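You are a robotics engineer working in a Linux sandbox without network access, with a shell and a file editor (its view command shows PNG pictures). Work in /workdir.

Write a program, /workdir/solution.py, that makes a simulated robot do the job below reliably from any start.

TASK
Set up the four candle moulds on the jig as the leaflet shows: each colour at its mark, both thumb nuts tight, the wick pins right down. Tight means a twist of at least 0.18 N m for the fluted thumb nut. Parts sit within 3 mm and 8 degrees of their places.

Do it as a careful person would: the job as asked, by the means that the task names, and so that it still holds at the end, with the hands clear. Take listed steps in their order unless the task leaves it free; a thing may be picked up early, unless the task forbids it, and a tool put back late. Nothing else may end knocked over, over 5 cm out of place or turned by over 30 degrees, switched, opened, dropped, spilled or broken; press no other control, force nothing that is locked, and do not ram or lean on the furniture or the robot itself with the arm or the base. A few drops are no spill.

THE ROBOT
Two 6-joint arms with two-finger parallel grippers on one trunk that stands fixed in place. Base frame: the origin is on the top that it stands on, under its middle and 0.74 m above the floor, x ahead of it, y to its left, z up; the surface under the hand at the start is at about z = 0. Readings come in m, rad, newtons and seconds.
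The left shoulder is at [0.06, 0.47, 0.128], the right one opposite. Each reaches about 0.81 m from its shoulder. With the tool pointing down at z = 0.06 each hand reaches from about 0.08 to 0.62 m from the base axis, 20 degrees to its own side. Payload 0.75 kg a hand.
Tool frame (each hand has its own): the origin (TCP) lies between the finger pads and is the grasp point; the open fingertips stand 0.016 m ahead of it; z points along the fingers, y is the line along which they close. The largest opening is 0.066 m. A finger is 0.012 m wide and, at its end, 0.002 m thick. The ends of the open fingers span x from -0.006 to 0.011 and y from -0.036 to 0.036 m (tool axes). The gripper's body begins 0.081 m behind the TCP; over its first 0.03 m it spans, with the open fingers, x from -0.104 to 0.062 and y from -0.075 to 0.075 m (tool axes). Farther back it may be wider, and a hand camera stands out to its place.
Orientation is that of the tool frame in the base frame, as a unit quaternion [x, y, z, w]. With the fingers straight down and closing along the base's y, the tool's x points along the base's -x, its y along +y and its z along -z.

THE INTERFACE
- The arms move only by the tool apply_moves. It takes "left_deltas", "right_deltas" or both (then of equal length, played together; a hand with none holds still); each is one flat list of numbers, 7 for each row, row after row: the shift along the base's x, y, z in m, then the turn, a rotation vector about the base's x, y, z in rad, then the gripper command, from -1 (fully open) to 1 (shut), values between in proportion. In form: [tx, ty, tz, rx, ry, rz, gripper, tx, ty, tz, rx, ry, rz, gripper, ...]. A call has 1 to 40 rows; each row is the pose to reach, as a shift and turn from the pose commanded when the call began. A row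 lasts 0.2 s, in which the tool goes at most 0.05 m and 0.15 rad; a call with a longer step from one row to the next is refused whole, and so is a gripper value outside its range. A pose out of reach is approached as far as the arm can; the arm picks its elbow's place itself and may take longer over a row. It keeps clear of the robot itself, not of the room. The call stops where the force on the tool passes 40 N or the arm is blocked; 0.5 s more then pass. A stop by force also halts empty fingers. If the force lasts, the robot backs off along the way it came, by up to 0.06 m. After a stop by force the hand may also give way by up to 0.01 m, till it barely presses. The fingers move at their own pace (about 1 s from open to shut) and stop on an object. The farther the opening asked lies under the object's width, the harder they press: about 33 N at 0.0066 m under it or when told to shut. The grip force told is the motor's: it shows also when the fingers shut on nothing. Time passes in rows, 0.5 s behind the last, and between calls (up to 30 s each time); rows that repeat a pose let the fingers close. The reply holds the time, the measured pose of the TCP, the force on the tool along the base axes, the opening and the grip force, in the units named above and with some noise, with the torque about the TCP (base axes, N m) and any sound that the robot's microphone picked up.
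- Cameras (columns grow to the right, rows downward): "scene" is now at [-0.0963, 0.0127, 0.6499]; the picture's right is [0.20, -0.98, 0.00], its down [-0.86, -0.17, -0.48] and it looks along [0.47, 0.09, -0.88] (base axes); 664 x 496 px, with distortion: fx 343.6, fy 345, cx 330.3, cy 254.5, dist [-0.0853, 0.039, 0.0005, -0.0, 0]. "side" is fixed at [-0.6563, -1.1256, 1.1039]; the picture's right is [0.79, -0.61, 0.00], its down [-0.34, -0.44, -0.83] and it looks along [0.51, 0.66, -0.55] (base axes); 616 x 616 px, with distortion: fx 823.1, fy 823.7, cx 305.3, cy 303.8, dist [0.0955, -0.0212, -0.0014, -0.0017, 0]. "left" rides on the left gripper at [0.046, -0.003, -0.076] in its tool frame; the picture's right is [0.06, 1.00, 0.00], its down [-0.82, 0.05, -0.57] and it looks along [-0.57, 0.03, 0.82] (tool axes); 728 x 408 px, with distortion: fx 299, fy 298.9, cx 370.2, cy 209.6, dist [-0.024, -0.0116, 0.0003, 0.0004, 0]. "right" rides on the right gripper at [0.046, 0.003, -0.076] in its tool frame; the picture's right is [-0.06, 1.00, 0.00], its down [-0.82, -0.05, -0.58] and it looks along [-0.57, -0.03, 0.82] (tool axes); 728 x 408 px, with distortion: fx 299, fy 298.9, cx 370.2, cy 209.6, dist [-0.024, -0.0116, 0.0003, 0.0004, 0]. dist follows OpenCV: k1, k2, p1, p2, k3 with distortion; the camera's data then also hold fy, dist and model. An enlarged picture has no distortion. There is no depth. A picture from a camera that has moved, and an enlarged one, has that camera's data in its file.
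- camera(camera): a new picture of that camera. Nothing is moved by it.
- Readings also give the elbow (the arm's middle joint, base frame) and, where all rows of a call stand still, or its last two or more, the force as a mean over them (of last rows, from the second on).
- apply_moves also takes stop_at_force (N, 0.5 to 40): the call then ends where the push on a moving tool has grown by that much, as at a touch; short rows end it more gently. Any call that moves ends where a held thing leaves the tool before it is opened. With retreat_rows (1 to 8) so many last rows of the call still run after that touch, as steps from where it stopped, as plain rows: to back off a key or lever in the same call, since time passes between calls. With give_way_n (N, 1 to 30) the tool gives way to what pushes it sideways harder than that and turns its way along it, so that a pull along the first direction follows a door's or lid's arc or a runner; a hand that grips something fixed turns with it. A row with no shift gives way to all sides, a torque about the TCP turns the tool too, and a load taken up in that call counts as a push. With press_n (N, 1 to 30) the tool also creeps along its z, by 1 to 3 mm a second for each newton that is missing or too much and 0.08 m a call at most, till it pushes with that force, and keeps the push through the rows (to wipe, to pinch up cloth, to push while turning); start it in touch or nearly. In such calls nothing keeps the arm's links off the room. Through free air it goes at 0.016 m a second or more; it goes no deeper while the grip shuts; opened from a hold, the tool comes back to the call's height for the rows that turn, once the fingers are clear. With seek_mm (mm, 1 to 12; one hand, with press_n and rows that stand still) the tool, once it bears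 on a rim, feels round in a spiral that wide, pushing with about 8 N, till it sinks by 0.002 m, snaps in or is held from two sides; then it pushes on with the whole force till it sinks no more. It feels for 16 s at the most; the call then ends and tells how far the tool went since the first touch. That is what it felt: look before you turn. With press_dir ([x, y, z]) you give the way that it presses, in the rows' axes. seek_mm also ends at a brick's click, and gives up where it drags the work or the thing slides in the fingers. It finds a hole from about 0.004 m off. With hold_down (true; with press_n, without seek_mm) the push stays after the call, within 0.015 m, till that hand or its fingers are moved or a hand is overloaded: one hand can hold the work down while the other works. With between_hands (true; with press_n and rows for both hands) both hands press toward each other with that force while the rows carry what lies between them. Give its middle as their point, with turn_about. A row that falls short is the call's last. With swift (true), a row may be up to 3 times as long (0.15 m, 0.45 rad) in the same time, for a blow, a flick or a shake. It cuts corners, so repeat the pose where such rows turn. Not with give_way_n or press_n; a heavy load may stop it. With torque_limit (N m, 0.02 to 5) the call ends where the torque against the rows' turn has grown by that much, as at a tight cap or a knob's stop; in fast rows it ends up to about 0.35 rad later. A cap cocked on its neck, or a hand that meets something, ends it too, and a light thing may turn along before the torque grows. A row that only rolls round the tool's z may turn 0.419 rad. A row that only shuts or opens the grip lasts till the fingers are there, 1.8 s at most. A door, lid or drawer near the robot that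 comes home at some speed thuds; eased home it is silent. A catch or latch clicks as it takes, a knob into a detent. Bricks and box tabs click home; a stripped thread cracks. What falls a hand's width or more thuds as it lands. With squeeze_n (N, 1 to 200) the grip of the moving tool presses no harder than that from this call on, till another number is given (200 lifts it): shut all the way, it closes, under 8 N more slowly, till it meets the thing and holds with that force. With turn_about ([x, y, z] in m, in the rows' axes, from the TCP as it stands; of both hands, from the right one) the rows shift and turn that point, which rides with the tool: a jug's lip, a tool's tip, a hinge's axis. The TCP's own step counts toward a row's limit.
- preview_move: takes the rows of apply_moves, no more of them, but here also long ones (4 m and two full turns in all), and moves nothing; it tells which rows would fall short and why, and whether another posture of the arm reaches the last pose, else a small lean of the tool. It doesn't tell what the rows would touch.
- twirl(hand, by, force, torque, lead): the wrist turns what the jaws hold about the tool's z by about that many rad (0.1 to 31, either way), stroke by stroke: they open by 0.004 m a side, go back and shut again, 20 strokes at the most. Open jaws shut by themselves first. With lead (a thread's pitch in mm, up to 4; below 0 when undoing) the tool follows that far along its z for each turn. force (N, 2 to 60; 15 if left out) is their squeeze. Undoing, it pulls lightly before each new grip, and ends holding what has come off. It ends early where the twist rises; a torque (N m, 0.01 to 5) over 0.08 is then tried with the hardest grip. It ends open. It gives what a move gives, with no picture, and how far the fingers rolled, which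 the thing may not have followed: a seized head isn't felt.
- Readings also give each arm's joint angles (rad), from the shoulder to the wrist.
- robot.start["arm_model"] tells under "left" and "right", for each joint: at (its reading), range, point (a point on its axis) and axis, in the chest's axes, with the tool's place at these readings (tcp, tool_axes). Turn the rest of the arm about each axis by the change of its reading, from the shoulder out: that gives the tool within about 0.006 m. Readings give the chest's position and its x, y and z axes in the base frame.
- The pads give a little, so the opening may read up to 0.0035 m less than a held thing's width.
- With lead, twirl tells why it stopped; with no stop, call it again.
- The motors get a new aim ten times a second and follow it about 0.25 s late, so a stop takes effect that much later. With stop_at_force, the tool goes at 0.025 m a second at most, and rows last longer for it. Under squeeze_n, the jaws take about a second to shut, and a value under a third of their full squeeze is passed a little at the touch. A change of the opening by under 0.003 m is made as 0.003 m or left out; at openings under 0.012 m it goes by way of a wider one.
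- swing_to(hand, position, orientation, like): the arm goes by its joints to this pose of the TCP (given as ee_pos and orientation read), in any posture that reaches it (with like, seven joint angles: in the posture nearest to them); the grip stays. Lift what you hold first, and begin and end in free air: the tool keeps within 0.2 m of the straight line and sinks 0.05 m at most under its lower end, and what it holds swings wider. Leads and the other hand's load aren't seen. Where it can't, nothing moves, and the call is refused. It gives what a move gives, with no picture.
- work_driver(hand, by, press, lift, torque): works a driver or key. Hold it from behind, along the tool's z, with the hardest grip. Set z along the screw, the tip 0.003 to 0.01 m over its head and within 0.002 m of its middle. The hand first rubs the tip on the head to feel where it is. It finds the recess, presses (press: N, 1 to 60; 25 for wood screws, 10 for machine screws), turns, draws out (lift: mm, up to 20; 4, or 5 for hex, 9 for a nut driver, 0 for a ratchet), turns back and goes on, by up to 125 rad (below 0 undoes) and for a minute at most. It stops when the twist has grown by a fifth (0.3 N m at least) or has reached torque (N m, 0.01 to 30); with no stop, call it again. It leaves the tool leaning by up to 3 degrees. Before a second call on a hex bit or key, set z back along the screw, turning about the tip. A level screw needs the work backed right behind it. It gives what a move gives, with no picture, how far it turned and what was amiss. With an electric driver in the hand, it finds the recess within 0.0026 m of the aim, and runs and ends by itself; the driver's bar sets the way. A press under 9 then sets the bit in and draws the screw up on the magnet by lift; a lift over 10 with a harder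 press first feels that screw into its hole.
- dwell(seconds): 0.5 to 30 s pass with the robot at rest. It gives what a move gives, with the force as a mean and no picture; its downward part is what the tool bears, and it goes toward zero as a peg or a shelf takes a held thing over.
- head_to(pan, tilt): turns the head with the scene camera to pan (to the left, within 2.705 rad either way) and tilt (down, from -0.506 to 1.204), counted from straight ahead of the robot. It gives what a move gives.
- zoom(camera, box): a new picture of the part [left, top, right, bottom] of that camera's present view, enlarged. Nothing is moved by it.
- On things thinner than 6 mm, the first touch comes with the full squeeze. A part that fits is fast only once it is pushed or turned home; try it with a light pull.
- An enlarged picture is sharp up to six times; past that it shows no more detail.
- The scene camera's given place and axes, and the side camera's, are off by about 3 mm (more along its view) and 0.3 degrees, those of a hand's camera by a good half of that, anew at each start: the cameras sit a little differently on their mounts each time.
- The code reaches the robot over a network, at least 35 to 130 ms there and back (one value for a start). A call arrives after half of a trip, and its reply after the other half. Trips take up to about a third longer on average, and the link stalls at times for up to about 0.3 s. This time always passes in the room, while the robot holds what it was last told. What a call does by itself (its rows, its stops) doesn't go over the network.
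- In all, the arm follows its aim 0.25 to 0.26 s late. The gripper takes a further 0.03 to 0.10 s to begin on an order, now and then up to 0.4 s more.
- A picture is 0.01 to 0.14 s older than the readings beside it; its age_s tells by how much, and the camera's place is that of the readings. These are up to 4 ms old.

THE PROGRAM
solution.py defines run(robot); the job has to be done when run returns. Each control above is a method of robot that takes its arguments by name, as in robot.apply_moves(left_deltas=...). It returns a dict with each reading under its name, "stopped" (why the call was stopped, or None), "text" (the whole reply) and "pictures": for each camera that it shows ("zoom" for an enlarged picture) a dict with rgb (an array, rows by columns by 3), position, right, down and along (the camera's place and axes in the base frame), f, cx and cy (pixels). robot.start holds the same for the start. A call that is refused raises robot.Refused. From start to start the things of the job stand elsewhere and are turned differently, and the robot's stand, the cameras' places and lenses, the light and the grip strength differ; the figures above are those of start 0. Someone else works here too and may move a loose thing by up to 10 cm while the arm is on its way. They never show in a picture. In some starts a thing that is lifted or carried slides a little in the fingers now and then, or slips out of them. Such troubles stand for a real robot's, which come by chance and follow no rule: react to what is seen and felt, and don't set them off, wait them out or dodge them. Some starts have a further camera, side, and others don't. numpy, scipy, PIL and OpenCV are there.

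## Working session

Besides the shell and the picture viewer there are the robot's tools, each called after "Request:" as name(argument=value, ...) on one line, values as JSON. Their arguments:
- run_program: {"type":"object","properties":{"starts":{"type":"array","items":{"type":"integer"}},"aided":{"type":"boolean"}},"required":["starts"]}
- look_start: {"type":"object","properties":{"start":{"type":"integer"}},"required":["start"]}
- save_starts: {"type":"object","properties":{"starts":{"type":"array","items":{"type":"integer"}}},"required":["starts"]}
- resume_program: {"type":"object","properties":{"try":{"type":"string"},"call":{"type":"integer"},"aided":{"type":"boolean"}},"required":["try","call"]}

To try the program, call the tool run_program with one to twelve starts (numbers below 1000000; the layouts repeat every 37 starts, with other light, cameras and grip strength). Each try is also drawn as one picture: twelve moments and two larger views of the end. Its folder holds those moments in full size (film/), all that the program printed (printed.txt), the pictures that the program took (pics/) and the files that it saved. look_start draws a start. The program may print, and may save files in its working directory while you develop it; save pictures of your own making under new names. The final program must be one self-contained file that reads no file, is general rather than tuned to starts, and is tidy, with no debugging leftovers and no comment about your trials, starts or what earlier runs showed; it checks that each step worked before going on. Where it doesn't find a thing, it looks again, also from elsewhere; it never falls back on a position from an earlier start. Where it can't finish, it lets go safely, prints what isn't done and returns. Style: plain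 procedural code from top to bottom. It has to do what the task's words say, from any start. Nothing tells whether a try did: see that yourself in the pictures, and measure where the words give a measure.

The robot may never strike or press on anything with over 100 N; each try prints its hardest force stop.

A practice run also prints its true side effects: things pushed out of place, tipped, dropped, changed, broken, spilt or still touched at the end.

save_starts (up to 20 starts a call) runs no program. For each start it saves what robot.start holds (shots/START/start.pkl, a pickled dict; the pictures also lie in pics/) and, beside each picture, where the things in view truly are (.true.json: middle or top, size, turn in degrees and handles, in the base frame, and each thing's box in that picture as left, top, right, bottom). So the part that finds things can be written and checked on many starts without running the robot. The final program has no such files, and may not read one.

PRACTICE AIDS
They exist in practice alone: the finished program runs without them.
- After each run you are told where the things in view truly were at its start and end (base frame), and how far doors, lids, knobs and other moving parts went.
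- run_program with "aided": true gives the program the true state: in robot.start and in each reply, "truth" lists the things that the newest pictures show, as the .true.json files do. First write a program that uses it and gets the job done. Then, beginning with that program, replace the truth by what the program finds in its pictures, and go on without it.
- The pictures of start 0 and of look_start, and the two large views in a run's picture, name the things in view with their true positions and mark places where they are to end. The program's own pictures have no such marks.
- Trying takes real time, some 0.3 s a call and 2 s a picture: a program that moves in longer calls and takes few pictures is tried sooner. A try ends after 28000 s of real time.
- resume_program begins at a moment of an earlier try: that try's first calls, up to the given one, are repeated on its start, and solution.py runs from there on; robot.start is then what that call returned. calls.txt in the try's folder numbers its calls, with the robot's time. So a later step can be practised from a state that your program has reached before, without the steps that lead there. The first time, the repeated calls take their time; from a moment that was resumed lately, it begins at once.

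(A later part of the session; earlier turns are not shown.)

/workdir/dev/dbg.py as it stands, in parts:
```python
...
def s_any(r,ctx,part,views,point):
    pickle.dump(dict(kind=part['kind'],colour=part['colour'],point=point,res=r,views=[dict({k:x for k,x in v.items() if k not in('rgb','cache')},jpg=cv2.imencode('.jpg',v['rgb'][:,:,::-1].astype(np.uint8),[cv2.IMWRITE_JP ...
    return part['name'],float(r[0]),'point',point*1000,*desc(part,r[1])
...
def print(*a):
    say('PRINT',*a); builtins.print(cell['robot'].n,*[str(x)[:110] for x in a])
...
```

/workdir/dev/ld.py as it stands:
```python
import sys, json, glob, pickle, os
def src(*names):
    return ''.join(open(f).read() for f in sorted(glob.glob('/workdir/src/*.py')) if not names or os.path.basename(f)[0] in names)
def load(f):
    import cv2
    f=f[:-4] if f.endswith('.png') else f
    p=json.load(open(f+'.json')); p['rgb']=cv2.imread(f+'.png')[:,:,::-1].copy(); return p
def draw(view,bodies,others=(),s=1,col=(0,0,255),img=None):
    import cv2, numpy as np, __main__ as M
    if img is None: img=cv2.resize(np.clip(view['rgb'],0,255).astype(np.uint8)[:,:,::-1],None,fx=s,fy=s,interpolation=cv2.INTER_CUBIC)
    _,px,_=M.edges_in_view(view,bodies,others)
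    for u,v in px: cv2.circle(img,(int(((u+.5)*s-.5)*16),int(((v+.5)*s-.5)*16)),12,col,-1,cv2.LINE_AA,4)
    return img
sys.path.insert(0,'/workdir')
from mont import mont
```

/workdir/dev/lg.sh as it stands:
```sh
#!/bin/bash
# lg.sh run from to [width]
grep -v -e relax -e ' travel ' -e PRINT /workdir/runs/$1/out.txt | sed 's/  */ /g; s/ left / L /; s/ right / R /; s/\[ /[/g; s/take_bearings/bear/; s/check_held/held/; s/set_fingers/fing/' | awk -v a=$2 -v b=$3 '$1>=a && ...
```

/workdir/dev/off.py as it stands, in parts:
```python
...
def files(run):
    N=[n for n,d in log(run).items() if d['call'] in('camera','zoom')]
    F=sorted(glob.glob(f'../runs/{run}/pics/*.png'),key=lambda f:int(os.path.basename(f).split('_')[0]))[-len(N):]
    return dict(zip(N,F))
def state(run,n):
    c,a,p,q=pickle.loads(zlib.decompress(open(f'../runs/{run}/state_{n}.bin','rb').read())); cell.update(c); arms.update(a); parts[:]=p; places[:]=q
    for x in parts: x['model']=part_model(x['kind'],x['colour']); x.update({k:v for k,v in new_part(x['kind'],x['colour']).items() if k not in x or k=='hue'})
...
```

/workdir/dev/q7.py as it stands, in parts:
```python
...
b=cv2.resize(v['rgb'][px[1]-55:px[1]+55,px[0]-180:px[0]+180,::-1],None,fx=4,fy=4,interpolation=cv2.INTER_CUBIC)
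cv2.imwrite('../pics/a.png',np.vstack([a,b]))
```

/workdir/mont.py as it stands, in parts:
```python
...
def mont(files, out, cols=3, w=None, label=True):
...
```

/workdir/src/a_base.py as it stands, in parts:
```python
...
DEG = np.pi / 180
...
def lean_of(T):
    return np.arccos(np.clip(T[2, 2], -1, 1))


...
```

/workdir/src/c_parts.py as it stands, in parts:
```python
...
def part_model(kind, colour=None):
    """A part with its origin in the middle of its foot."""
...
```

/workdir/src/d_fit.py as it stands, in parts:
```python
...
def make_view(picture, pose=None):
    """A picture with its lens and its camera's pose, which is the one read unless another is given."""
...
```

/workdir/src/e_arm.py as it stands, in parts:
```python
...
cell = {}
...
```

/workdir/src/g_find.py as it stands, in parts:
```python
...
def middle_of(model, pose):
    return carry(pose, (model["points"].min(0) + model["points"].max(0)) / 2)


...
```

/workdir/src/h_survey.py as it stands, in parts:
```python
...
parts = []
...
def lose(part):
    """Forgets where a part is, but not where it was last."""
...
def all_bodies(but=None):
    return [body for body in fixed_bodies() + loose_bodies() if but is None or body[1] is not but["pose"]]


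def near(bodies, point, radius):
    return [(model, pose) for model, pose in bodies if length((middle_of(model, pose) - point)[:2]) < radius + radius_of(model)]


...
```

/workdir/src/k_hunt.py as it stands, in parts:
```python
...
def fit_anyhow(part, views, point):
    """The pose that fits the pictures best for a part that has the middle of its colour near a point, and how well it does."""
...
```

Request:
run_program(starts=[13,4])

```text
start 13: the program ran to its end; ended at 174 s after 114 calls; force stops 0; side effects: none; picture: runs/017_start13/film.png
truly, at the start (base frame, m): round mould seal middle [0.307, -0.25, 0.004], turned 156.0 degrees; round mould tube middle [0.16, 0.171, 0.035], turned -151.0 degrees; round centring cap middle [0.429, 0.525, 0.012], turned 105.0 degrees; wick pin middle [0.376, -0.101, 0.058], turned -90.0 degrees; square mould seal middle [0.019, 0.105, 0.004], turned -167.0 degrees; square mould tube middle [0.174, 0.335, 0.019], turned -55.0 degrees; square centring cap middle [0.349, 0.501, 0.012], turned -151.0 degrees; wick pin middle [0.376, -0.141, 0.058], turned -90.0 degrees; hexagonal mould seal middle [0.238, 0.406, 0.004], turned 19.0 degrees; hexagonal mould tube middle [0.129, 0.292, 0.035], turned 108.0 degrees; hexagonal centring cap middle [0.139, -0.213, 0.012], turned -91.0 degrees; wick pin middle [0.376, -0.181, 0.058], turned -90.0 degrees; octagonal mould seal middle [0.44, 0.297, 0.004], turned 60.0 degrees; octagonal mould tube middle [0.35, 0.428, 0.035], turned 10.0 degrees; octagonal centring cap middle [0.247, -0.132, 0.012], turned 120.0 degrees; wick pin middle [0.376, -0.221, 0.058], turned -90.0 degrees
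truly, at the end (base frame, m): round mould seal middle [0.307, -0.25, 0.004], turned 156.0 degrees; round mould tube middle [0.16, 0.171, 0.035], turned -151.0 degrees; round centring cap middle [0.429, 0.525, 0.012], turned 105.0 degrees; wick pin middle [0.376, -0.101, 0.058], turned -90.0 degrees; square mould seal middle [0.085, 0.092, 0.004], turned 180.0 degrees; square mould tube middle [0.114, -0.003, 0.035], turned 90.0 degrees; square centring cap middle [0.349, 0.501, 0.012], turned -151.0 degrees; wick pin middle [0.376, -0.141, 0.058], turned -90.0 degrees; hexagonal mould seal middle [0.238, 0.406, 0.004], turned 19.0 degrees; hexagonal mould tube middle [0.129, 0.292, 0.035], turned 108.0 degrees; hexagonal centring cap middle [0.139, -0.213, 0.012], turned -91.0 degrees; wick pin middle [0.376, -0.181, 0.058], turned -90.0 degrees; octagonal mould seal middle [0.44, 0.297, 0.004], turned 60.0 degrees; octagonal mould tube middle [0.35, 0.428, 0.035], turned 10.0 degrees; octagonal centring cap middle [0.247, -0.132, 0.012], turned 120.0 degrees; wick pin middle [0.376, -0.221, 0.058], turned -90.0 degrees
[('teal tube', 'lying', 'ok'), ('teal seal', 'ok')]
t 174

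start 4: the program ran to its end; ended at 219 s after 154 calls; force stops 0; side effects: none; picture: runs/017_start4/film.png
truly, at the start (base frame, m): round mould seal middle [0.512, -0.299, 0.004], turned -147.0 degrees; round mould tube middle [0.27, 0.37, 0.035], turned -81.0 degrees; round centring cap middle [0.163, 0.172, 0.012], turned 67.0 degrees; wick pin middle [0.426, -0.151, 0.058], turned -90.0 degrees; square mould seal middle [0.06, -0.133, 0.004], turned 104.0 degrees; square mould tube middle [0.351, 0.495, 0.035], turned 148.0 degrees; square centring cap middle [0.361, 0.591, 0.012], turned 120.0 degrees; wick pin middle [0.426, -0.191, 0.058], turned -90.0 degrees; hexagonal mould seal middle [0.468, 0.223, 0.004], turned -111.0 degrees; hexagonal mould tube middle [0.145, 0.075, 0.035], turned 131.0 degrees; hexagonal centring cap middle [0.131, -0.076, 0.012], turned -178.0 degrees; wick pin middle [0.426, -0.231, 0.058], turned -90.0 degrees; octagonal mould seal middle [0.495, 0.502, 0.004], turned 146.0 degrees; octagonal mould tube middle [0.376, 0.41, 0.035], turned 98.0 degrees; octagonal centring cap middle [0.226, -0.288, 0.012], turned -34.0 degrees; wick pin middle [0.426, -0.271, 0.058], turned -90.0 degrees
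truly, at the end (base frame, m): round mould seal middle [0.512, -0.299, 0.004], turned -147.0 degrees; round mould tube middle [0.27, 0.37, 0.035], turned -81.0 degrees; round centring cap middle [0.163, 0.172, 0.012], turned 67.0 degrees; wick pin middle [0.426, -0.151, 0.058], turned -90.0 degrees; square mould seal middle [0.06, -0.133, 0.004], turned 104.0 degrees; square mould tube middle [0.351, 0.495, 0.035], turned 148.0 degrees; square centring cap middle [0.361, 0.591, 0.012], turned 120.0 degrees; wick pin middle [0.426, -0.188, 0.058], turned -66.0 degrees; hexagonal mould seal middle [0.468, 0.223, 0.004], turned -111.0 degrees; hexagonal mould tube middle [0.145, 0.075, 0.035], turned 131.0 degrees; hexagonal centring cap middle [0.131, -0.076, 0.012], turned -178.0 degrees; wick pin middle [0.426, -0.231, 0.058], turned -90.0 degrees; octagonal mould seal middle [0.495, 0.502, 0.004], turned 146.0 degrees; octagonal mould tube middle [0.376, 0.41, 0.035], turned 98.0 degrees; octagonal centring cap middle [0.226, -0.288, 0.012], turned -34.0 degrees; wick pin middle [0.426, -0.271, 0.058], turned -90.0 degrees
71 the pin is not where it was
solution.py:1372: RuntimeWarning: invalid value encountered in arcsin
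  slant = ((np.arcsin(tool[2, 0]) / (14 * DEG)) ** 2 + (np.arcsin(tool[2, 1]) / (7 * DEG)) ** 2) / 2
105 the pin is not where it was
140 the pin is not where it was
[('pin', 'failed')]
t 218
```

```bash
cd /workdir/dev; ./lg.sh 017_start13 0 200 170; echo; ./lg.sh 017_start4 0 200 170 | grep -v -e glide
```

```text
 2 2 regain_command L True [-0.01 0.2 0.0 0.0 -0.0 0.0]
 5 6 regain_command R True [-0.02 0.3 0.1 -0.0 -0.0 0.0]
 17 9 survey missing []
 17 9 ===== teal tube -> table L 17.99 tilt 50.0 cant 0.0 head -144.6 45.6 at [150.7 320.6 19.3 ] to [115. 0. 0.]
 19 36 find_fingers L True
 19 36 bear L 0.78 [-1.7 2.0 1.7 0.3 0.1 -1.6]
 21 41 bear L 0.80 [0.0 -0.1 0.8 0.2 -0.0 -0.2]
 24 50 bear L 0.77 [-0.0 0.5 -1.0 -0.4 0.4 0.0]
 26 54 measure L teal tube 0.77/1 arm [6.1 4.2 0.2 0.6 -1.0 0.0] part [149.7 317.8 19.0] 125.3 89.8
 27 56 glide L moved [-53.38 -38.8 -49.4 ] off [0.8 1.4 -0.0 0.0 -0.2 0.1] F [2.1, 1.1, 5.0] w 46.1
 28 56 measure L teal tube 0.85/1 arm [-1.6 -0.1 -0.1 0.0 0.1 0.0] part [150.0 317.8 18.9] 125.0 89.7
 29 58 glide L moved [-22.4 -19.12 -26.1] off [1.7 0.8 0.1 -0.0 -0.6 0.2] F [4.6, 4.7, 8.1] w 45.4
 30 59 glide L moved [4.72 3.1 5.4] off [0.2 -0.4 -0.8 0.1 0.0 0.0] F [-2.5, -0.8, -8.6] w 46.1
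 31 60 glide L moved [-3.55 -3.2 -5.3] off [2.9 0.7 0.2 0.1 -0.6 0.2] F [8.0, 8.1, 11.6] w 45.1
 32 61 glide L moved [3.22 3.0 5.0] off [-0.0 -0.6 -1.1 0.0 0. -0.3 ] F [-1.8, -1.3, -8.7] w 46.1
 33 62 glide L moved [-2.7 -3.09 -3.7] off [3.4 0.6 1.5 -0.3 -0.6 -0.2] F [15.5, 9.9, 18.4] w 45.0
 34 63 glide L moved [2.44 2.7 3.8] off [-0.3 -0.9 -1.1 -0.0 0.0 0.0] F [-2.1, -1.4, -8.9] w 46.1
 35 64 glide L moved [-2.66 -2.7 -3.7] off [3.2 0.6 1.5 -0.3 -0.5 -0.0] F [12.2, 9.0, 19.5] w 45.0
 37 66 fing L 0.00 w 37.8 N 19.1 moved [-0.1 0.1 0.0 0.0 0.1 0.0]
 39 66 fit_held 1 True 0.82/1 [0.5 -0.3 -0.0 0.6 0.5 -0.2]
 39 66 held L 0.82/1 change [0.5 -0.3 -0.0 0.6 0.5 -0.2] foot [-34.8 -0.3 49.6] axis [36.6 0.3 -44.0]
 43 78 fit_held 1 True 0.98/1 [0.6 0.4 -0.0 -0.5 0.5 -0.0]
 43 78 held L 0.98/1 change [0.6 0.4 -0.0 -0.5 0.5 -0.0] foot [-34.1 0.1 49.6] axis [36.2 -0.1 -44.3]
 43 78 bear L 0.84 [1.9 -1.5 -1.4 -0.3 -0.2 0.1]
 43 78 look_ahead purple tube held off [-123.38 -24.1 136.6 0.5 -0.1 -0.2 ]
 44 80 bring_over 4.77 tool [119.9 -0.1 60.4] tilt -39.7 head -0.3 q [-1.1 0.6 1.2 -0.6 1.5 -1.1 ]
 45 80 fit_held 1 True 0.95/1 [0.0 -0.1 0.2 0.1 0.1 -0.0]
 45 80 held L 0.95/1 change [0.0 -0.1 0.2 0.1 0.1 -0.0] foot [-34.1 0. 49.8] axis [36.1 -0.0 -44.4]
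 46 82 glide L moved [-3.91 -1.5 -19.6] off [-2.4 -0.7 0.5 0.0 0.3 0.1] F [2.5, -3.4, 7.5] w 37.8
 48 84 fing L 50.80 w 50.7 N 0.0 moved [-0.5 -0.1 -0.1 -0.0 0. -0.0]
 49 85 ===== teal seal -> teal seal L 0.37 tilt -0.0 cant 0.0 head -166.2 20.0 at [16.7 105.5 0. ] to [237.7 189.1 16. ]
 53 95 measure L teal seal 0.91/1 arm [0.3 -0.6 1.9 -0.1 0.0 -0.0] part [15.7 105.9 0.1] 103.7 0.0
 54 97 glide L moved [-5.9 0.96 -36.1] off [-2.9 0.9 -1.0 0.4 0.2 0.1] F [0.3, -1.7, 5.6] w 20.8
 55 97 measure L teal seal 0.91/1 arm [0.0 0.4 -0.3 0.1 0.0 0.0] part [15.9 105.8 0.0] 103.7 0.0
 56 98 glide L moved [3.14 -0.8 -10.5] off [-0.0 0.6 -0.1 0.2 -0.1 0.0] F [-0.6, -2.0, 4.7] w 20.8
 58 100 fing L 0.00 w 6.6 N 25.3 moved [-0.2 1.1 -0.5 0.2 0.0 0.0]
 60 100 fit_held 1 True 0.89/1 [-0.6 0.1 1.5 0.6 -1.4 0.3]
 60 100 held L 0.89/1 change [-0.6 0.1 1.5 0.6 -1.4 0.3] foot [0.6 20.1 18.6] axis [1.5 0.6 -57.2]
 62 105 HEARD thud
 62 105 DROPPED teal seal [42.73 158.2 185.1 ] thud
 62 105 bring_over raised Trouble('injected drop of the teal seal')
 62 105 TROUBLE Trouble('injected drop of the teal seal')
 75 115 survey missing ['teal seal']
 89 125 bear L 0.84 [1.9 -1.4 -0.4 -0.5 -0.0 0.0]
 89 125 look_down_on [39.75 151.1 5. ] ('left', array([41.0, 362.1, 246.5]))
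 93 133 bear L 1.00 [-1.3 0.6 0.5 0.0 0.1 -0.0]
 93 133 look_down_on [39.75 151.1 5. ] ('left', array([251.0, 152.0, 249.3]))
 94 133 fit_anyhow teal seal 0.88 point [39.7 151.1 5. ] [41.3 150.4 5.6] lean 0.2 low 1.4
 94 133 examine teal seal [39.75 151.1 5. ] [41.3 150.4 4. ] lean 0.0 low 0.0
 94 133 hunt teal seal False [41.32 150.4 4. ] lean 0.0 low 0.0
 94 133 ===== teal seal -> table L 0.07 tilt -0.0 cant 0.0 head -55.7 20.0 at [41.3 150.4 0. ] to [85. 90. 0.]
 97 152 measure L teal seal 0.91/1 arm [0.7 0.6 -0.8 0.1 -0.0 0.0] part [40.5 149.7 -0.2] -145.5 0.0
 98 153 glide L moved [-3.68 -1.5 -34.5] off [-1.8 0.4 -0.4 -0.1 0.3 0.2] F [0.6, -2.3, 5.1] w 19.8
 99 153 measure L teal seal 0.94/1 arm [-0.0 0.2 0.0 0.1 0.0 0.0] part [40.7 149.5 -0.1] -145.5 0.0
100 154 glide L moved [2.44 -0.7 -11.0] off [0.3 0.1 0.0 0.1 0.3 0.1] F [-1.0, -1.8, 5.1] w 19.8
102 156 fing L 0.00 w 6.6 N 25.3 moved [-0.1 0.2 -0.3 0.1 0.1 0.1]
104 157 fit_held 1 True 0.94/1 [-1.3 0.1 2.0 -0.6 -1.5 0.1]
104 157 held L 0.94/1 change [-1.3 0.1 2.0 -0.6 -1.5 0.1] foot [0.0 -19.8 19.7] axis [2.0 -0.6 -57.2]
106 161 fit_held 1 True 0.91/1 [-0.0 -0.1 -0.4 0.7 -0.9 0.0]
106 161 held L 0.91/1 change [-0.0 -0.1 -0.4 0.7 -0.9 0.0] foot [-0.0 -20.0 19.3] axis [2.9 0.0 -57.2]
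106 161 bear L 0.86 [0.1 -0.4 0.3 -0.1 -0.3 -0.1]
106 161 look_ahead yellow seal held off [-154.55 -22.8 149.0 -0.9 0.7 -0.3]
107 163 bring_over 0.03 tool [105.1 89.3 19.5 ] tilt -2.0 head -89.8 q [-1.4 0.2 1.8 0. 1.0 0.0]
108 163 fit_held 1 True 0.92/1 [0.0 0.0 0.9 0.6 1.5 0.0]
108 163 held L 0.92/1 change [0.0 0.0 0.9 0.6 1.5 0.0] foot [-0.0 -20. 20.2] axis [1.3 0.7 -57.2]
109 165 glide L moved [-0.91 0.8 -21.6] off [-1.3 -0.1 -0.1 0.3 0.0 -0.2] F [0.4, -2.8, 9.0] w 6.6
111 166 fing L 19.60 w 19.5 N 0.0 moved [-0.8 1. -0.2 0.2 0.1 0.0]
112 167 RESULT ('teal seal', 'ok')

 2 2 regain_command L True [-0.33 0.1 0.1 -0.0 0.0 -0. ]
 5 7 regain_command R True [-0.26 0.1 -0.8 0.0 0.1 0.0]
 18 14 survey missing []
 18 14 ===== pin -> yellow pin R 5.77 tilt 24.0 cant 0.0 head 74.8 29.6 at [427.5 -190.8 4.5 ] to [290.1 63.3 22. ]
 21 37 find_fingers R True
 21 37 bear R 0.80 [-2.9 -3.6 2.0 1.3 3.4 -1.6]
 23 42 bear R 0.83 [-0.0 0.0 0.3 -0.1 0.0 -0.1]
 26 51 bear R 0.81 [0.8 -0.5 -0.4 0.0 0.4 -0.0]
 29 58 measure R pin 0.94/1 arm [0.9 -0.4 6.7 0.0 -1.4 -0.1] part [427.7 -190.6 4.7] -15.2 0.1
 31 60 measure R pin 0.97/1 arm [-0.1 0.0 -0.5 -0.2 -0.2 0.0] part [427.5 -190.8 4.7] -15.1 0.0
 34 63 fing R 0.00 w 16.4 N 18.0 moved [-1. 0.1 -0.2 -0.0 0.2 0.1 ]
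 36 64 fit_held 1 True 0.88/1 [-1.7 -2.1 -0.1 1.1 -1.4 -0.4]
 37 64 fit_held 2 True 0.78/13 [0.0 0.5 -0.2 -0.2 -0.1 0.1 ]
 37 64 held R 0.88/14 change [-1.6 -1.6 -0.4 0.8 -1.5 -0.3] foot [39.9 -1.6 101.3] axis [-21.6 0.9 -53.0]
 39 67 DROPPED pin [424.99 -194.5 272.8] None
 39 67 bring_over raised Trouble('injected drop of the pin')
 39 67 TROUBLE Trouble('injected drop of the pin')
 52 74 survey missing ['pin']
 65 84 bear R 1.00 [-0.8 -0.1 0.4 0.2 0.1 0.0]
 65 84 look_down_on [515.32 -219.6 5. ] ('right', array([456.1, -325.0, 266.0]))
 68 91 bear R 0.00 [0.1 -0.0 -0.0 -0.0 -0.0 -0.0]
 68 91 look_down_on [459.04 -198.5 65. ] ('right', array([441.6, -169.0, 274.0]))
 69 91 fit_anyhow pin 0.40 point [459.0 -198.5 65. ] [447.4 -242.4 35.4] lean 62.5 low 9.1
 69 91 examine pin [515.32 -219.6 5. ] [447.4 -242.4 35.4] lean 62.5 low 9.1
 69 91 hunt pin False [447.44 -242.4 35.4] lean 62.5 low 9.1
 69 91 ===== pin -> yellow pin R 11.38 tilt 13.4 cant -12.8 head -81.9 29.6 at [445.9 -290.5 10.4] to [290.1 63.3 22. ]
 71 108 measure R pin 0.49/1 arm [0.0 -0. -0.0 -0. -0.0 -0. ] part [445.9 -290.5 10.4] -167.3 62.5
 71 108 TROUBLE Trouble('the pin is not where it was')
 84 117 survey missing ['pin']
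 97 127 bear R 1.00 [0.0 0.1 0.1 0.0 0.0 -0.0]
 97 127 look_down_on [515.32 -219.6 5. ] ('right', array([454. , -323.5, 263.6]))
101 135 bear R 0.00 [-0. -0.0 -0.0 -0.0 -0.0 0.0]
101 135 look_down_on [456.23 -197.5 68. ] ('right', array([455.2, -163.4, 271. ]))
102 135 fit_anyhow pin 0.40 point [456.2 -197.5 68. ] [447. -245.7 42.4] lean 79.1 low 30.7
102 135 examine pin [515.32 -219.6 5. ] [447. -245.7 42.4] lean 79.1 low 30.7
102 135 hunt pin False [447. -245.7 42.42] lean 79.1 low 30.7
102 135 ===== pin -> table R 30.21 tilt -6.5 cant 14.8 head 86.4 29.6 at [439.3 -298.3 32.2] to [190. -219.2 9.2]
105 162 measure R pin 0.46/1 arm [-0. -0.0 -0.0 -0. -0. 0. ] part [439.3 -298.3 32.2] 6.8 79.1
105 162 measure R pin 0.42/1 arm [-0. -0. -0. -0. -0. 0.] part [439.3 -298.3 32.2] 6.8 79.1
105 162 TROUBLE Trouble('the pin is not where it was')
118 169 survey missing ['pin']
131 179 bear R 0.94 [-0.2 -0.2 -0.0 -0.0 0.0 0.0]
131 179 look_down_on [515.32 -219.6 5. ] ('right', array([455.0, -323.7, 262.9]))
135 188 bear R 0.00 [0.1 0.0 0.0 0.0 -0.0 -0.0]
135 188 look_down_on [456.22 -197.5 68. ] ('right', array([456.3, -165.2, 271.8]))
136 188 fit_anyhow pin 0.42 point [456.2 -197.5 68. ] [446.4 -230.2 20.0] lean 45.1 low -19.2
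136 188 examine pin [515.32 -219.6 5. ] [446.4 -230.2 39.3] lean 45.1 low 0.0
136 188 hunt pin False [446.41 -230.2 39.3] lean 45.1 low 0.0
136 188 ===== pin -> yellow pin R 9.23 tilt -3.5 cant 8.8 head -100.1 29.6 at [445.2 -268.6 1.1] to [290.1 63.3 22. ]
138 207 measure R pin 0.64/1 arm [0.3 1.1 -0.7 0.1 0.0 0.0] part [446.0 -271.8 1.9] 166.6 46.3
140 208 measure R pin 0.48/1 arm [-0.0 -0.0 0.0 -0.0 0. -0. ] part [446.0 -271.8 1.9] 166.6 46.3
140 208 TROUBLE Trouble('the pin is not where it was')
154 218 survey missing ['pin']
154 218 RESULT ('pin', 'failed')
```

View /workdir/runs/017_start4/film.png

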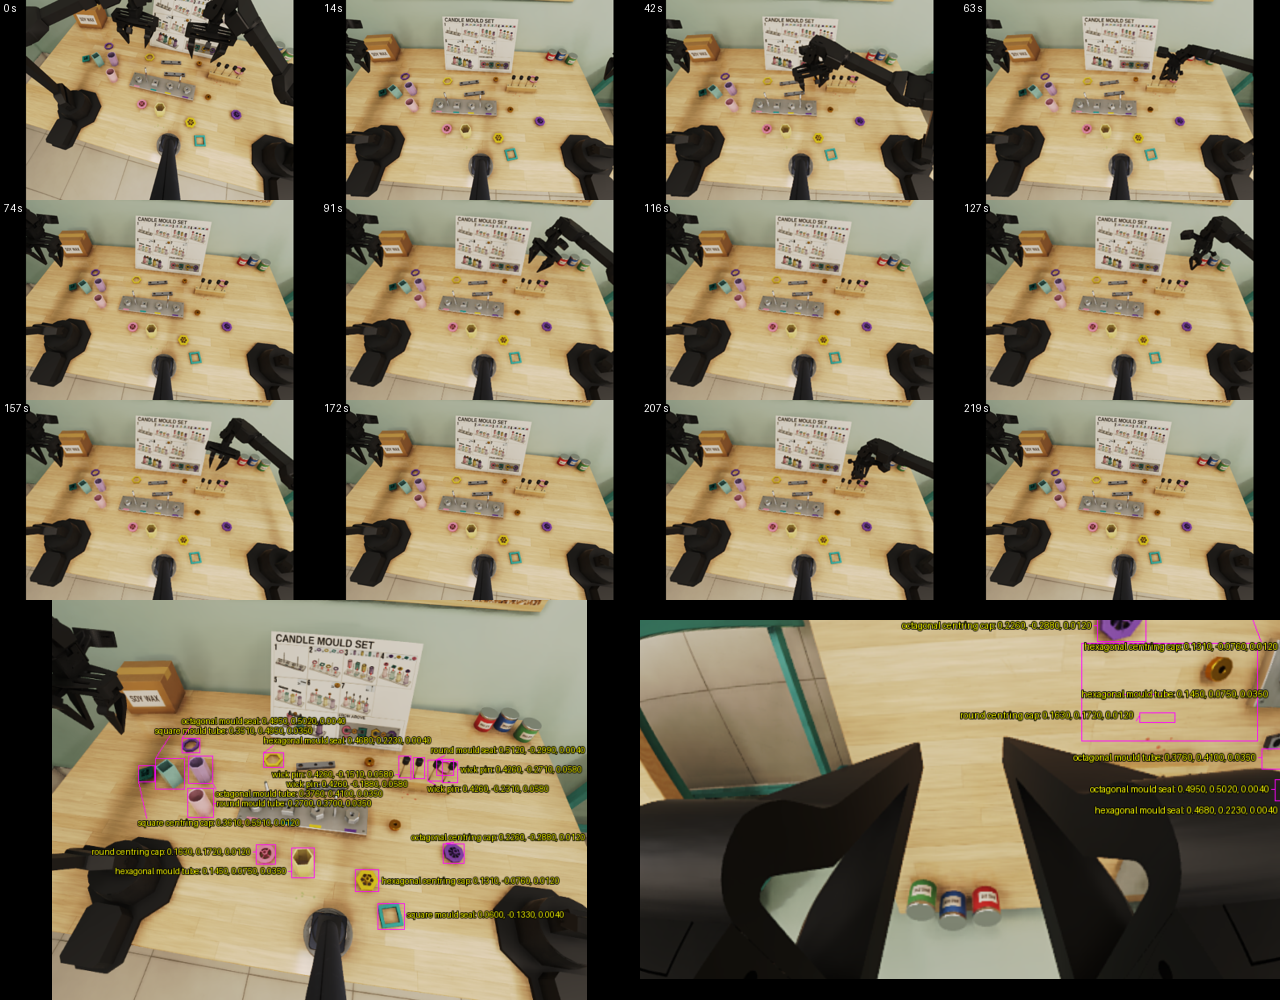

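```bash
cd /workdir/dev; cat > h1.py <<'E'
# overlays of fit_anyhow: run:call ...   (REFIT=1 fits again)
exec(open("off.py").read())
import time
def anyv(run,n):
    cell.clear(); state(run,n); d=pickle.load(open(f'../runs/{run}/any_{n}.pkl','rb'))
    d['views']=[dict(v,rgb=cv2.imdecode(v['jpg'],1)[:,:,::-1].astype(np.float32),cache={}) for v in d['views']]
    d['part']=[p for p in parts if (p['kind'],p['colour'])==(d['kind'],d['colour']) and p['pose'] is None][0]
    return d
if __name__=='__main__' and sys.argv[0].endswith('h1.py'):
    ims=[]
    for a in sys.argv[1:]:
        run,_,n=a.partition(':')
        for n in [int(n)] if n else [int(f.split('_')[-1][:-4]) for f in sorted(glob.glob(f'../runs/{run}/any_*.pkl'),key=lambda f:int(f.split('_')[-1][:-4]))]:
            d=anyv(run,n); r=d['res']
            if os.environ.get('REFIT'): t=time.time(); r=fit_anyhow(d['part'],d['views'],d['point']); print(run,n,d['part']['name'],'%.2f -> %.2f'%(d['res'][0],r[0]),'%.1fs'%(time.time()-t),'lean %.0f -> %.0f'%(lean_of(d['res'][1])/DEG,lean_of(r[1])/DEG),(middle_of(d['part']['model'],r[1])-middle_of(d['part']['model'],d['res'][1]))*1000)
            for v in d['views']:
                im=draw(v,[(d['part']['model'],r[1])],near(all_bodies(),d['point'],.15))[:,160:568].copy(); cv2.putText(im,f'{run[9:]}:{n} {r[0]:.2f} {lean_of(r[1])/DEG:.0f}',(3,20),0,0.7,(255,0,0),2,cv2.LINE_AA); ims.append(im)
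    mont(ims,'../pics/a.png',int(os.environ.get('COLS',6)),int(os.environ.get('W',300)))
E
cat > t1.py <<'E'
exec(open("h1.py").read())
run='017_start4'
f=[f for f in pickle.load(open(f'../runs/{run}/fits.pkl','rb')) if f['tag']=='held'][0]
z=make_view(load(files(run)[37]),f['pose']); B=[(part_model('pin'),f['bodies'][0][1])]
v=make_view(load(files(run)[36]),f['pose'])
d=anyv(run,69)
mont([draw(v,B),z['rgb'][:,:,::-1].astype(np.uint8),draw(z,B,s=3)[408:816,728:1456]]+[draw(x,[(d['part']['model'],d['res'][1])]) for x in d['views']],'../pics/a.png',2)
E
python3 t1.py
```

```text
Traceback (most recent call last):
  File "/workdir/dev/t1.py", line 6, in <module>
    d=anyv(run,69)
  File "<string>", line 7, in anyv
IndexError: list index out of range
```

```bash
cd /workdir/dev; python3 - <<'E'
s=open('h1.py').read()
s=s.replace("""d['part']=[p for p in parts if (p['kind'],p['colour'])==(d['kind'],d['colour']) and p['pose'] is None][0]""","""d['part']=parts[d['index']] if 'index' in d else max([p for p in parts if (p['kind'],p['colour'])==(d['kind'],d['colour'])],key=lambda p:p['hunts']); lose(d['part'])""")
open('h1.py','w').write(s)
s=open('dbg.py').read()
s=s.replace("dict(kind=part['kind'],","dict(index=[p is part for p in parts].index(True),kind=part['kind'],")
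open('dbg.py','w').write(s)
E
python3 t1.py
```

```text
(no output)
```

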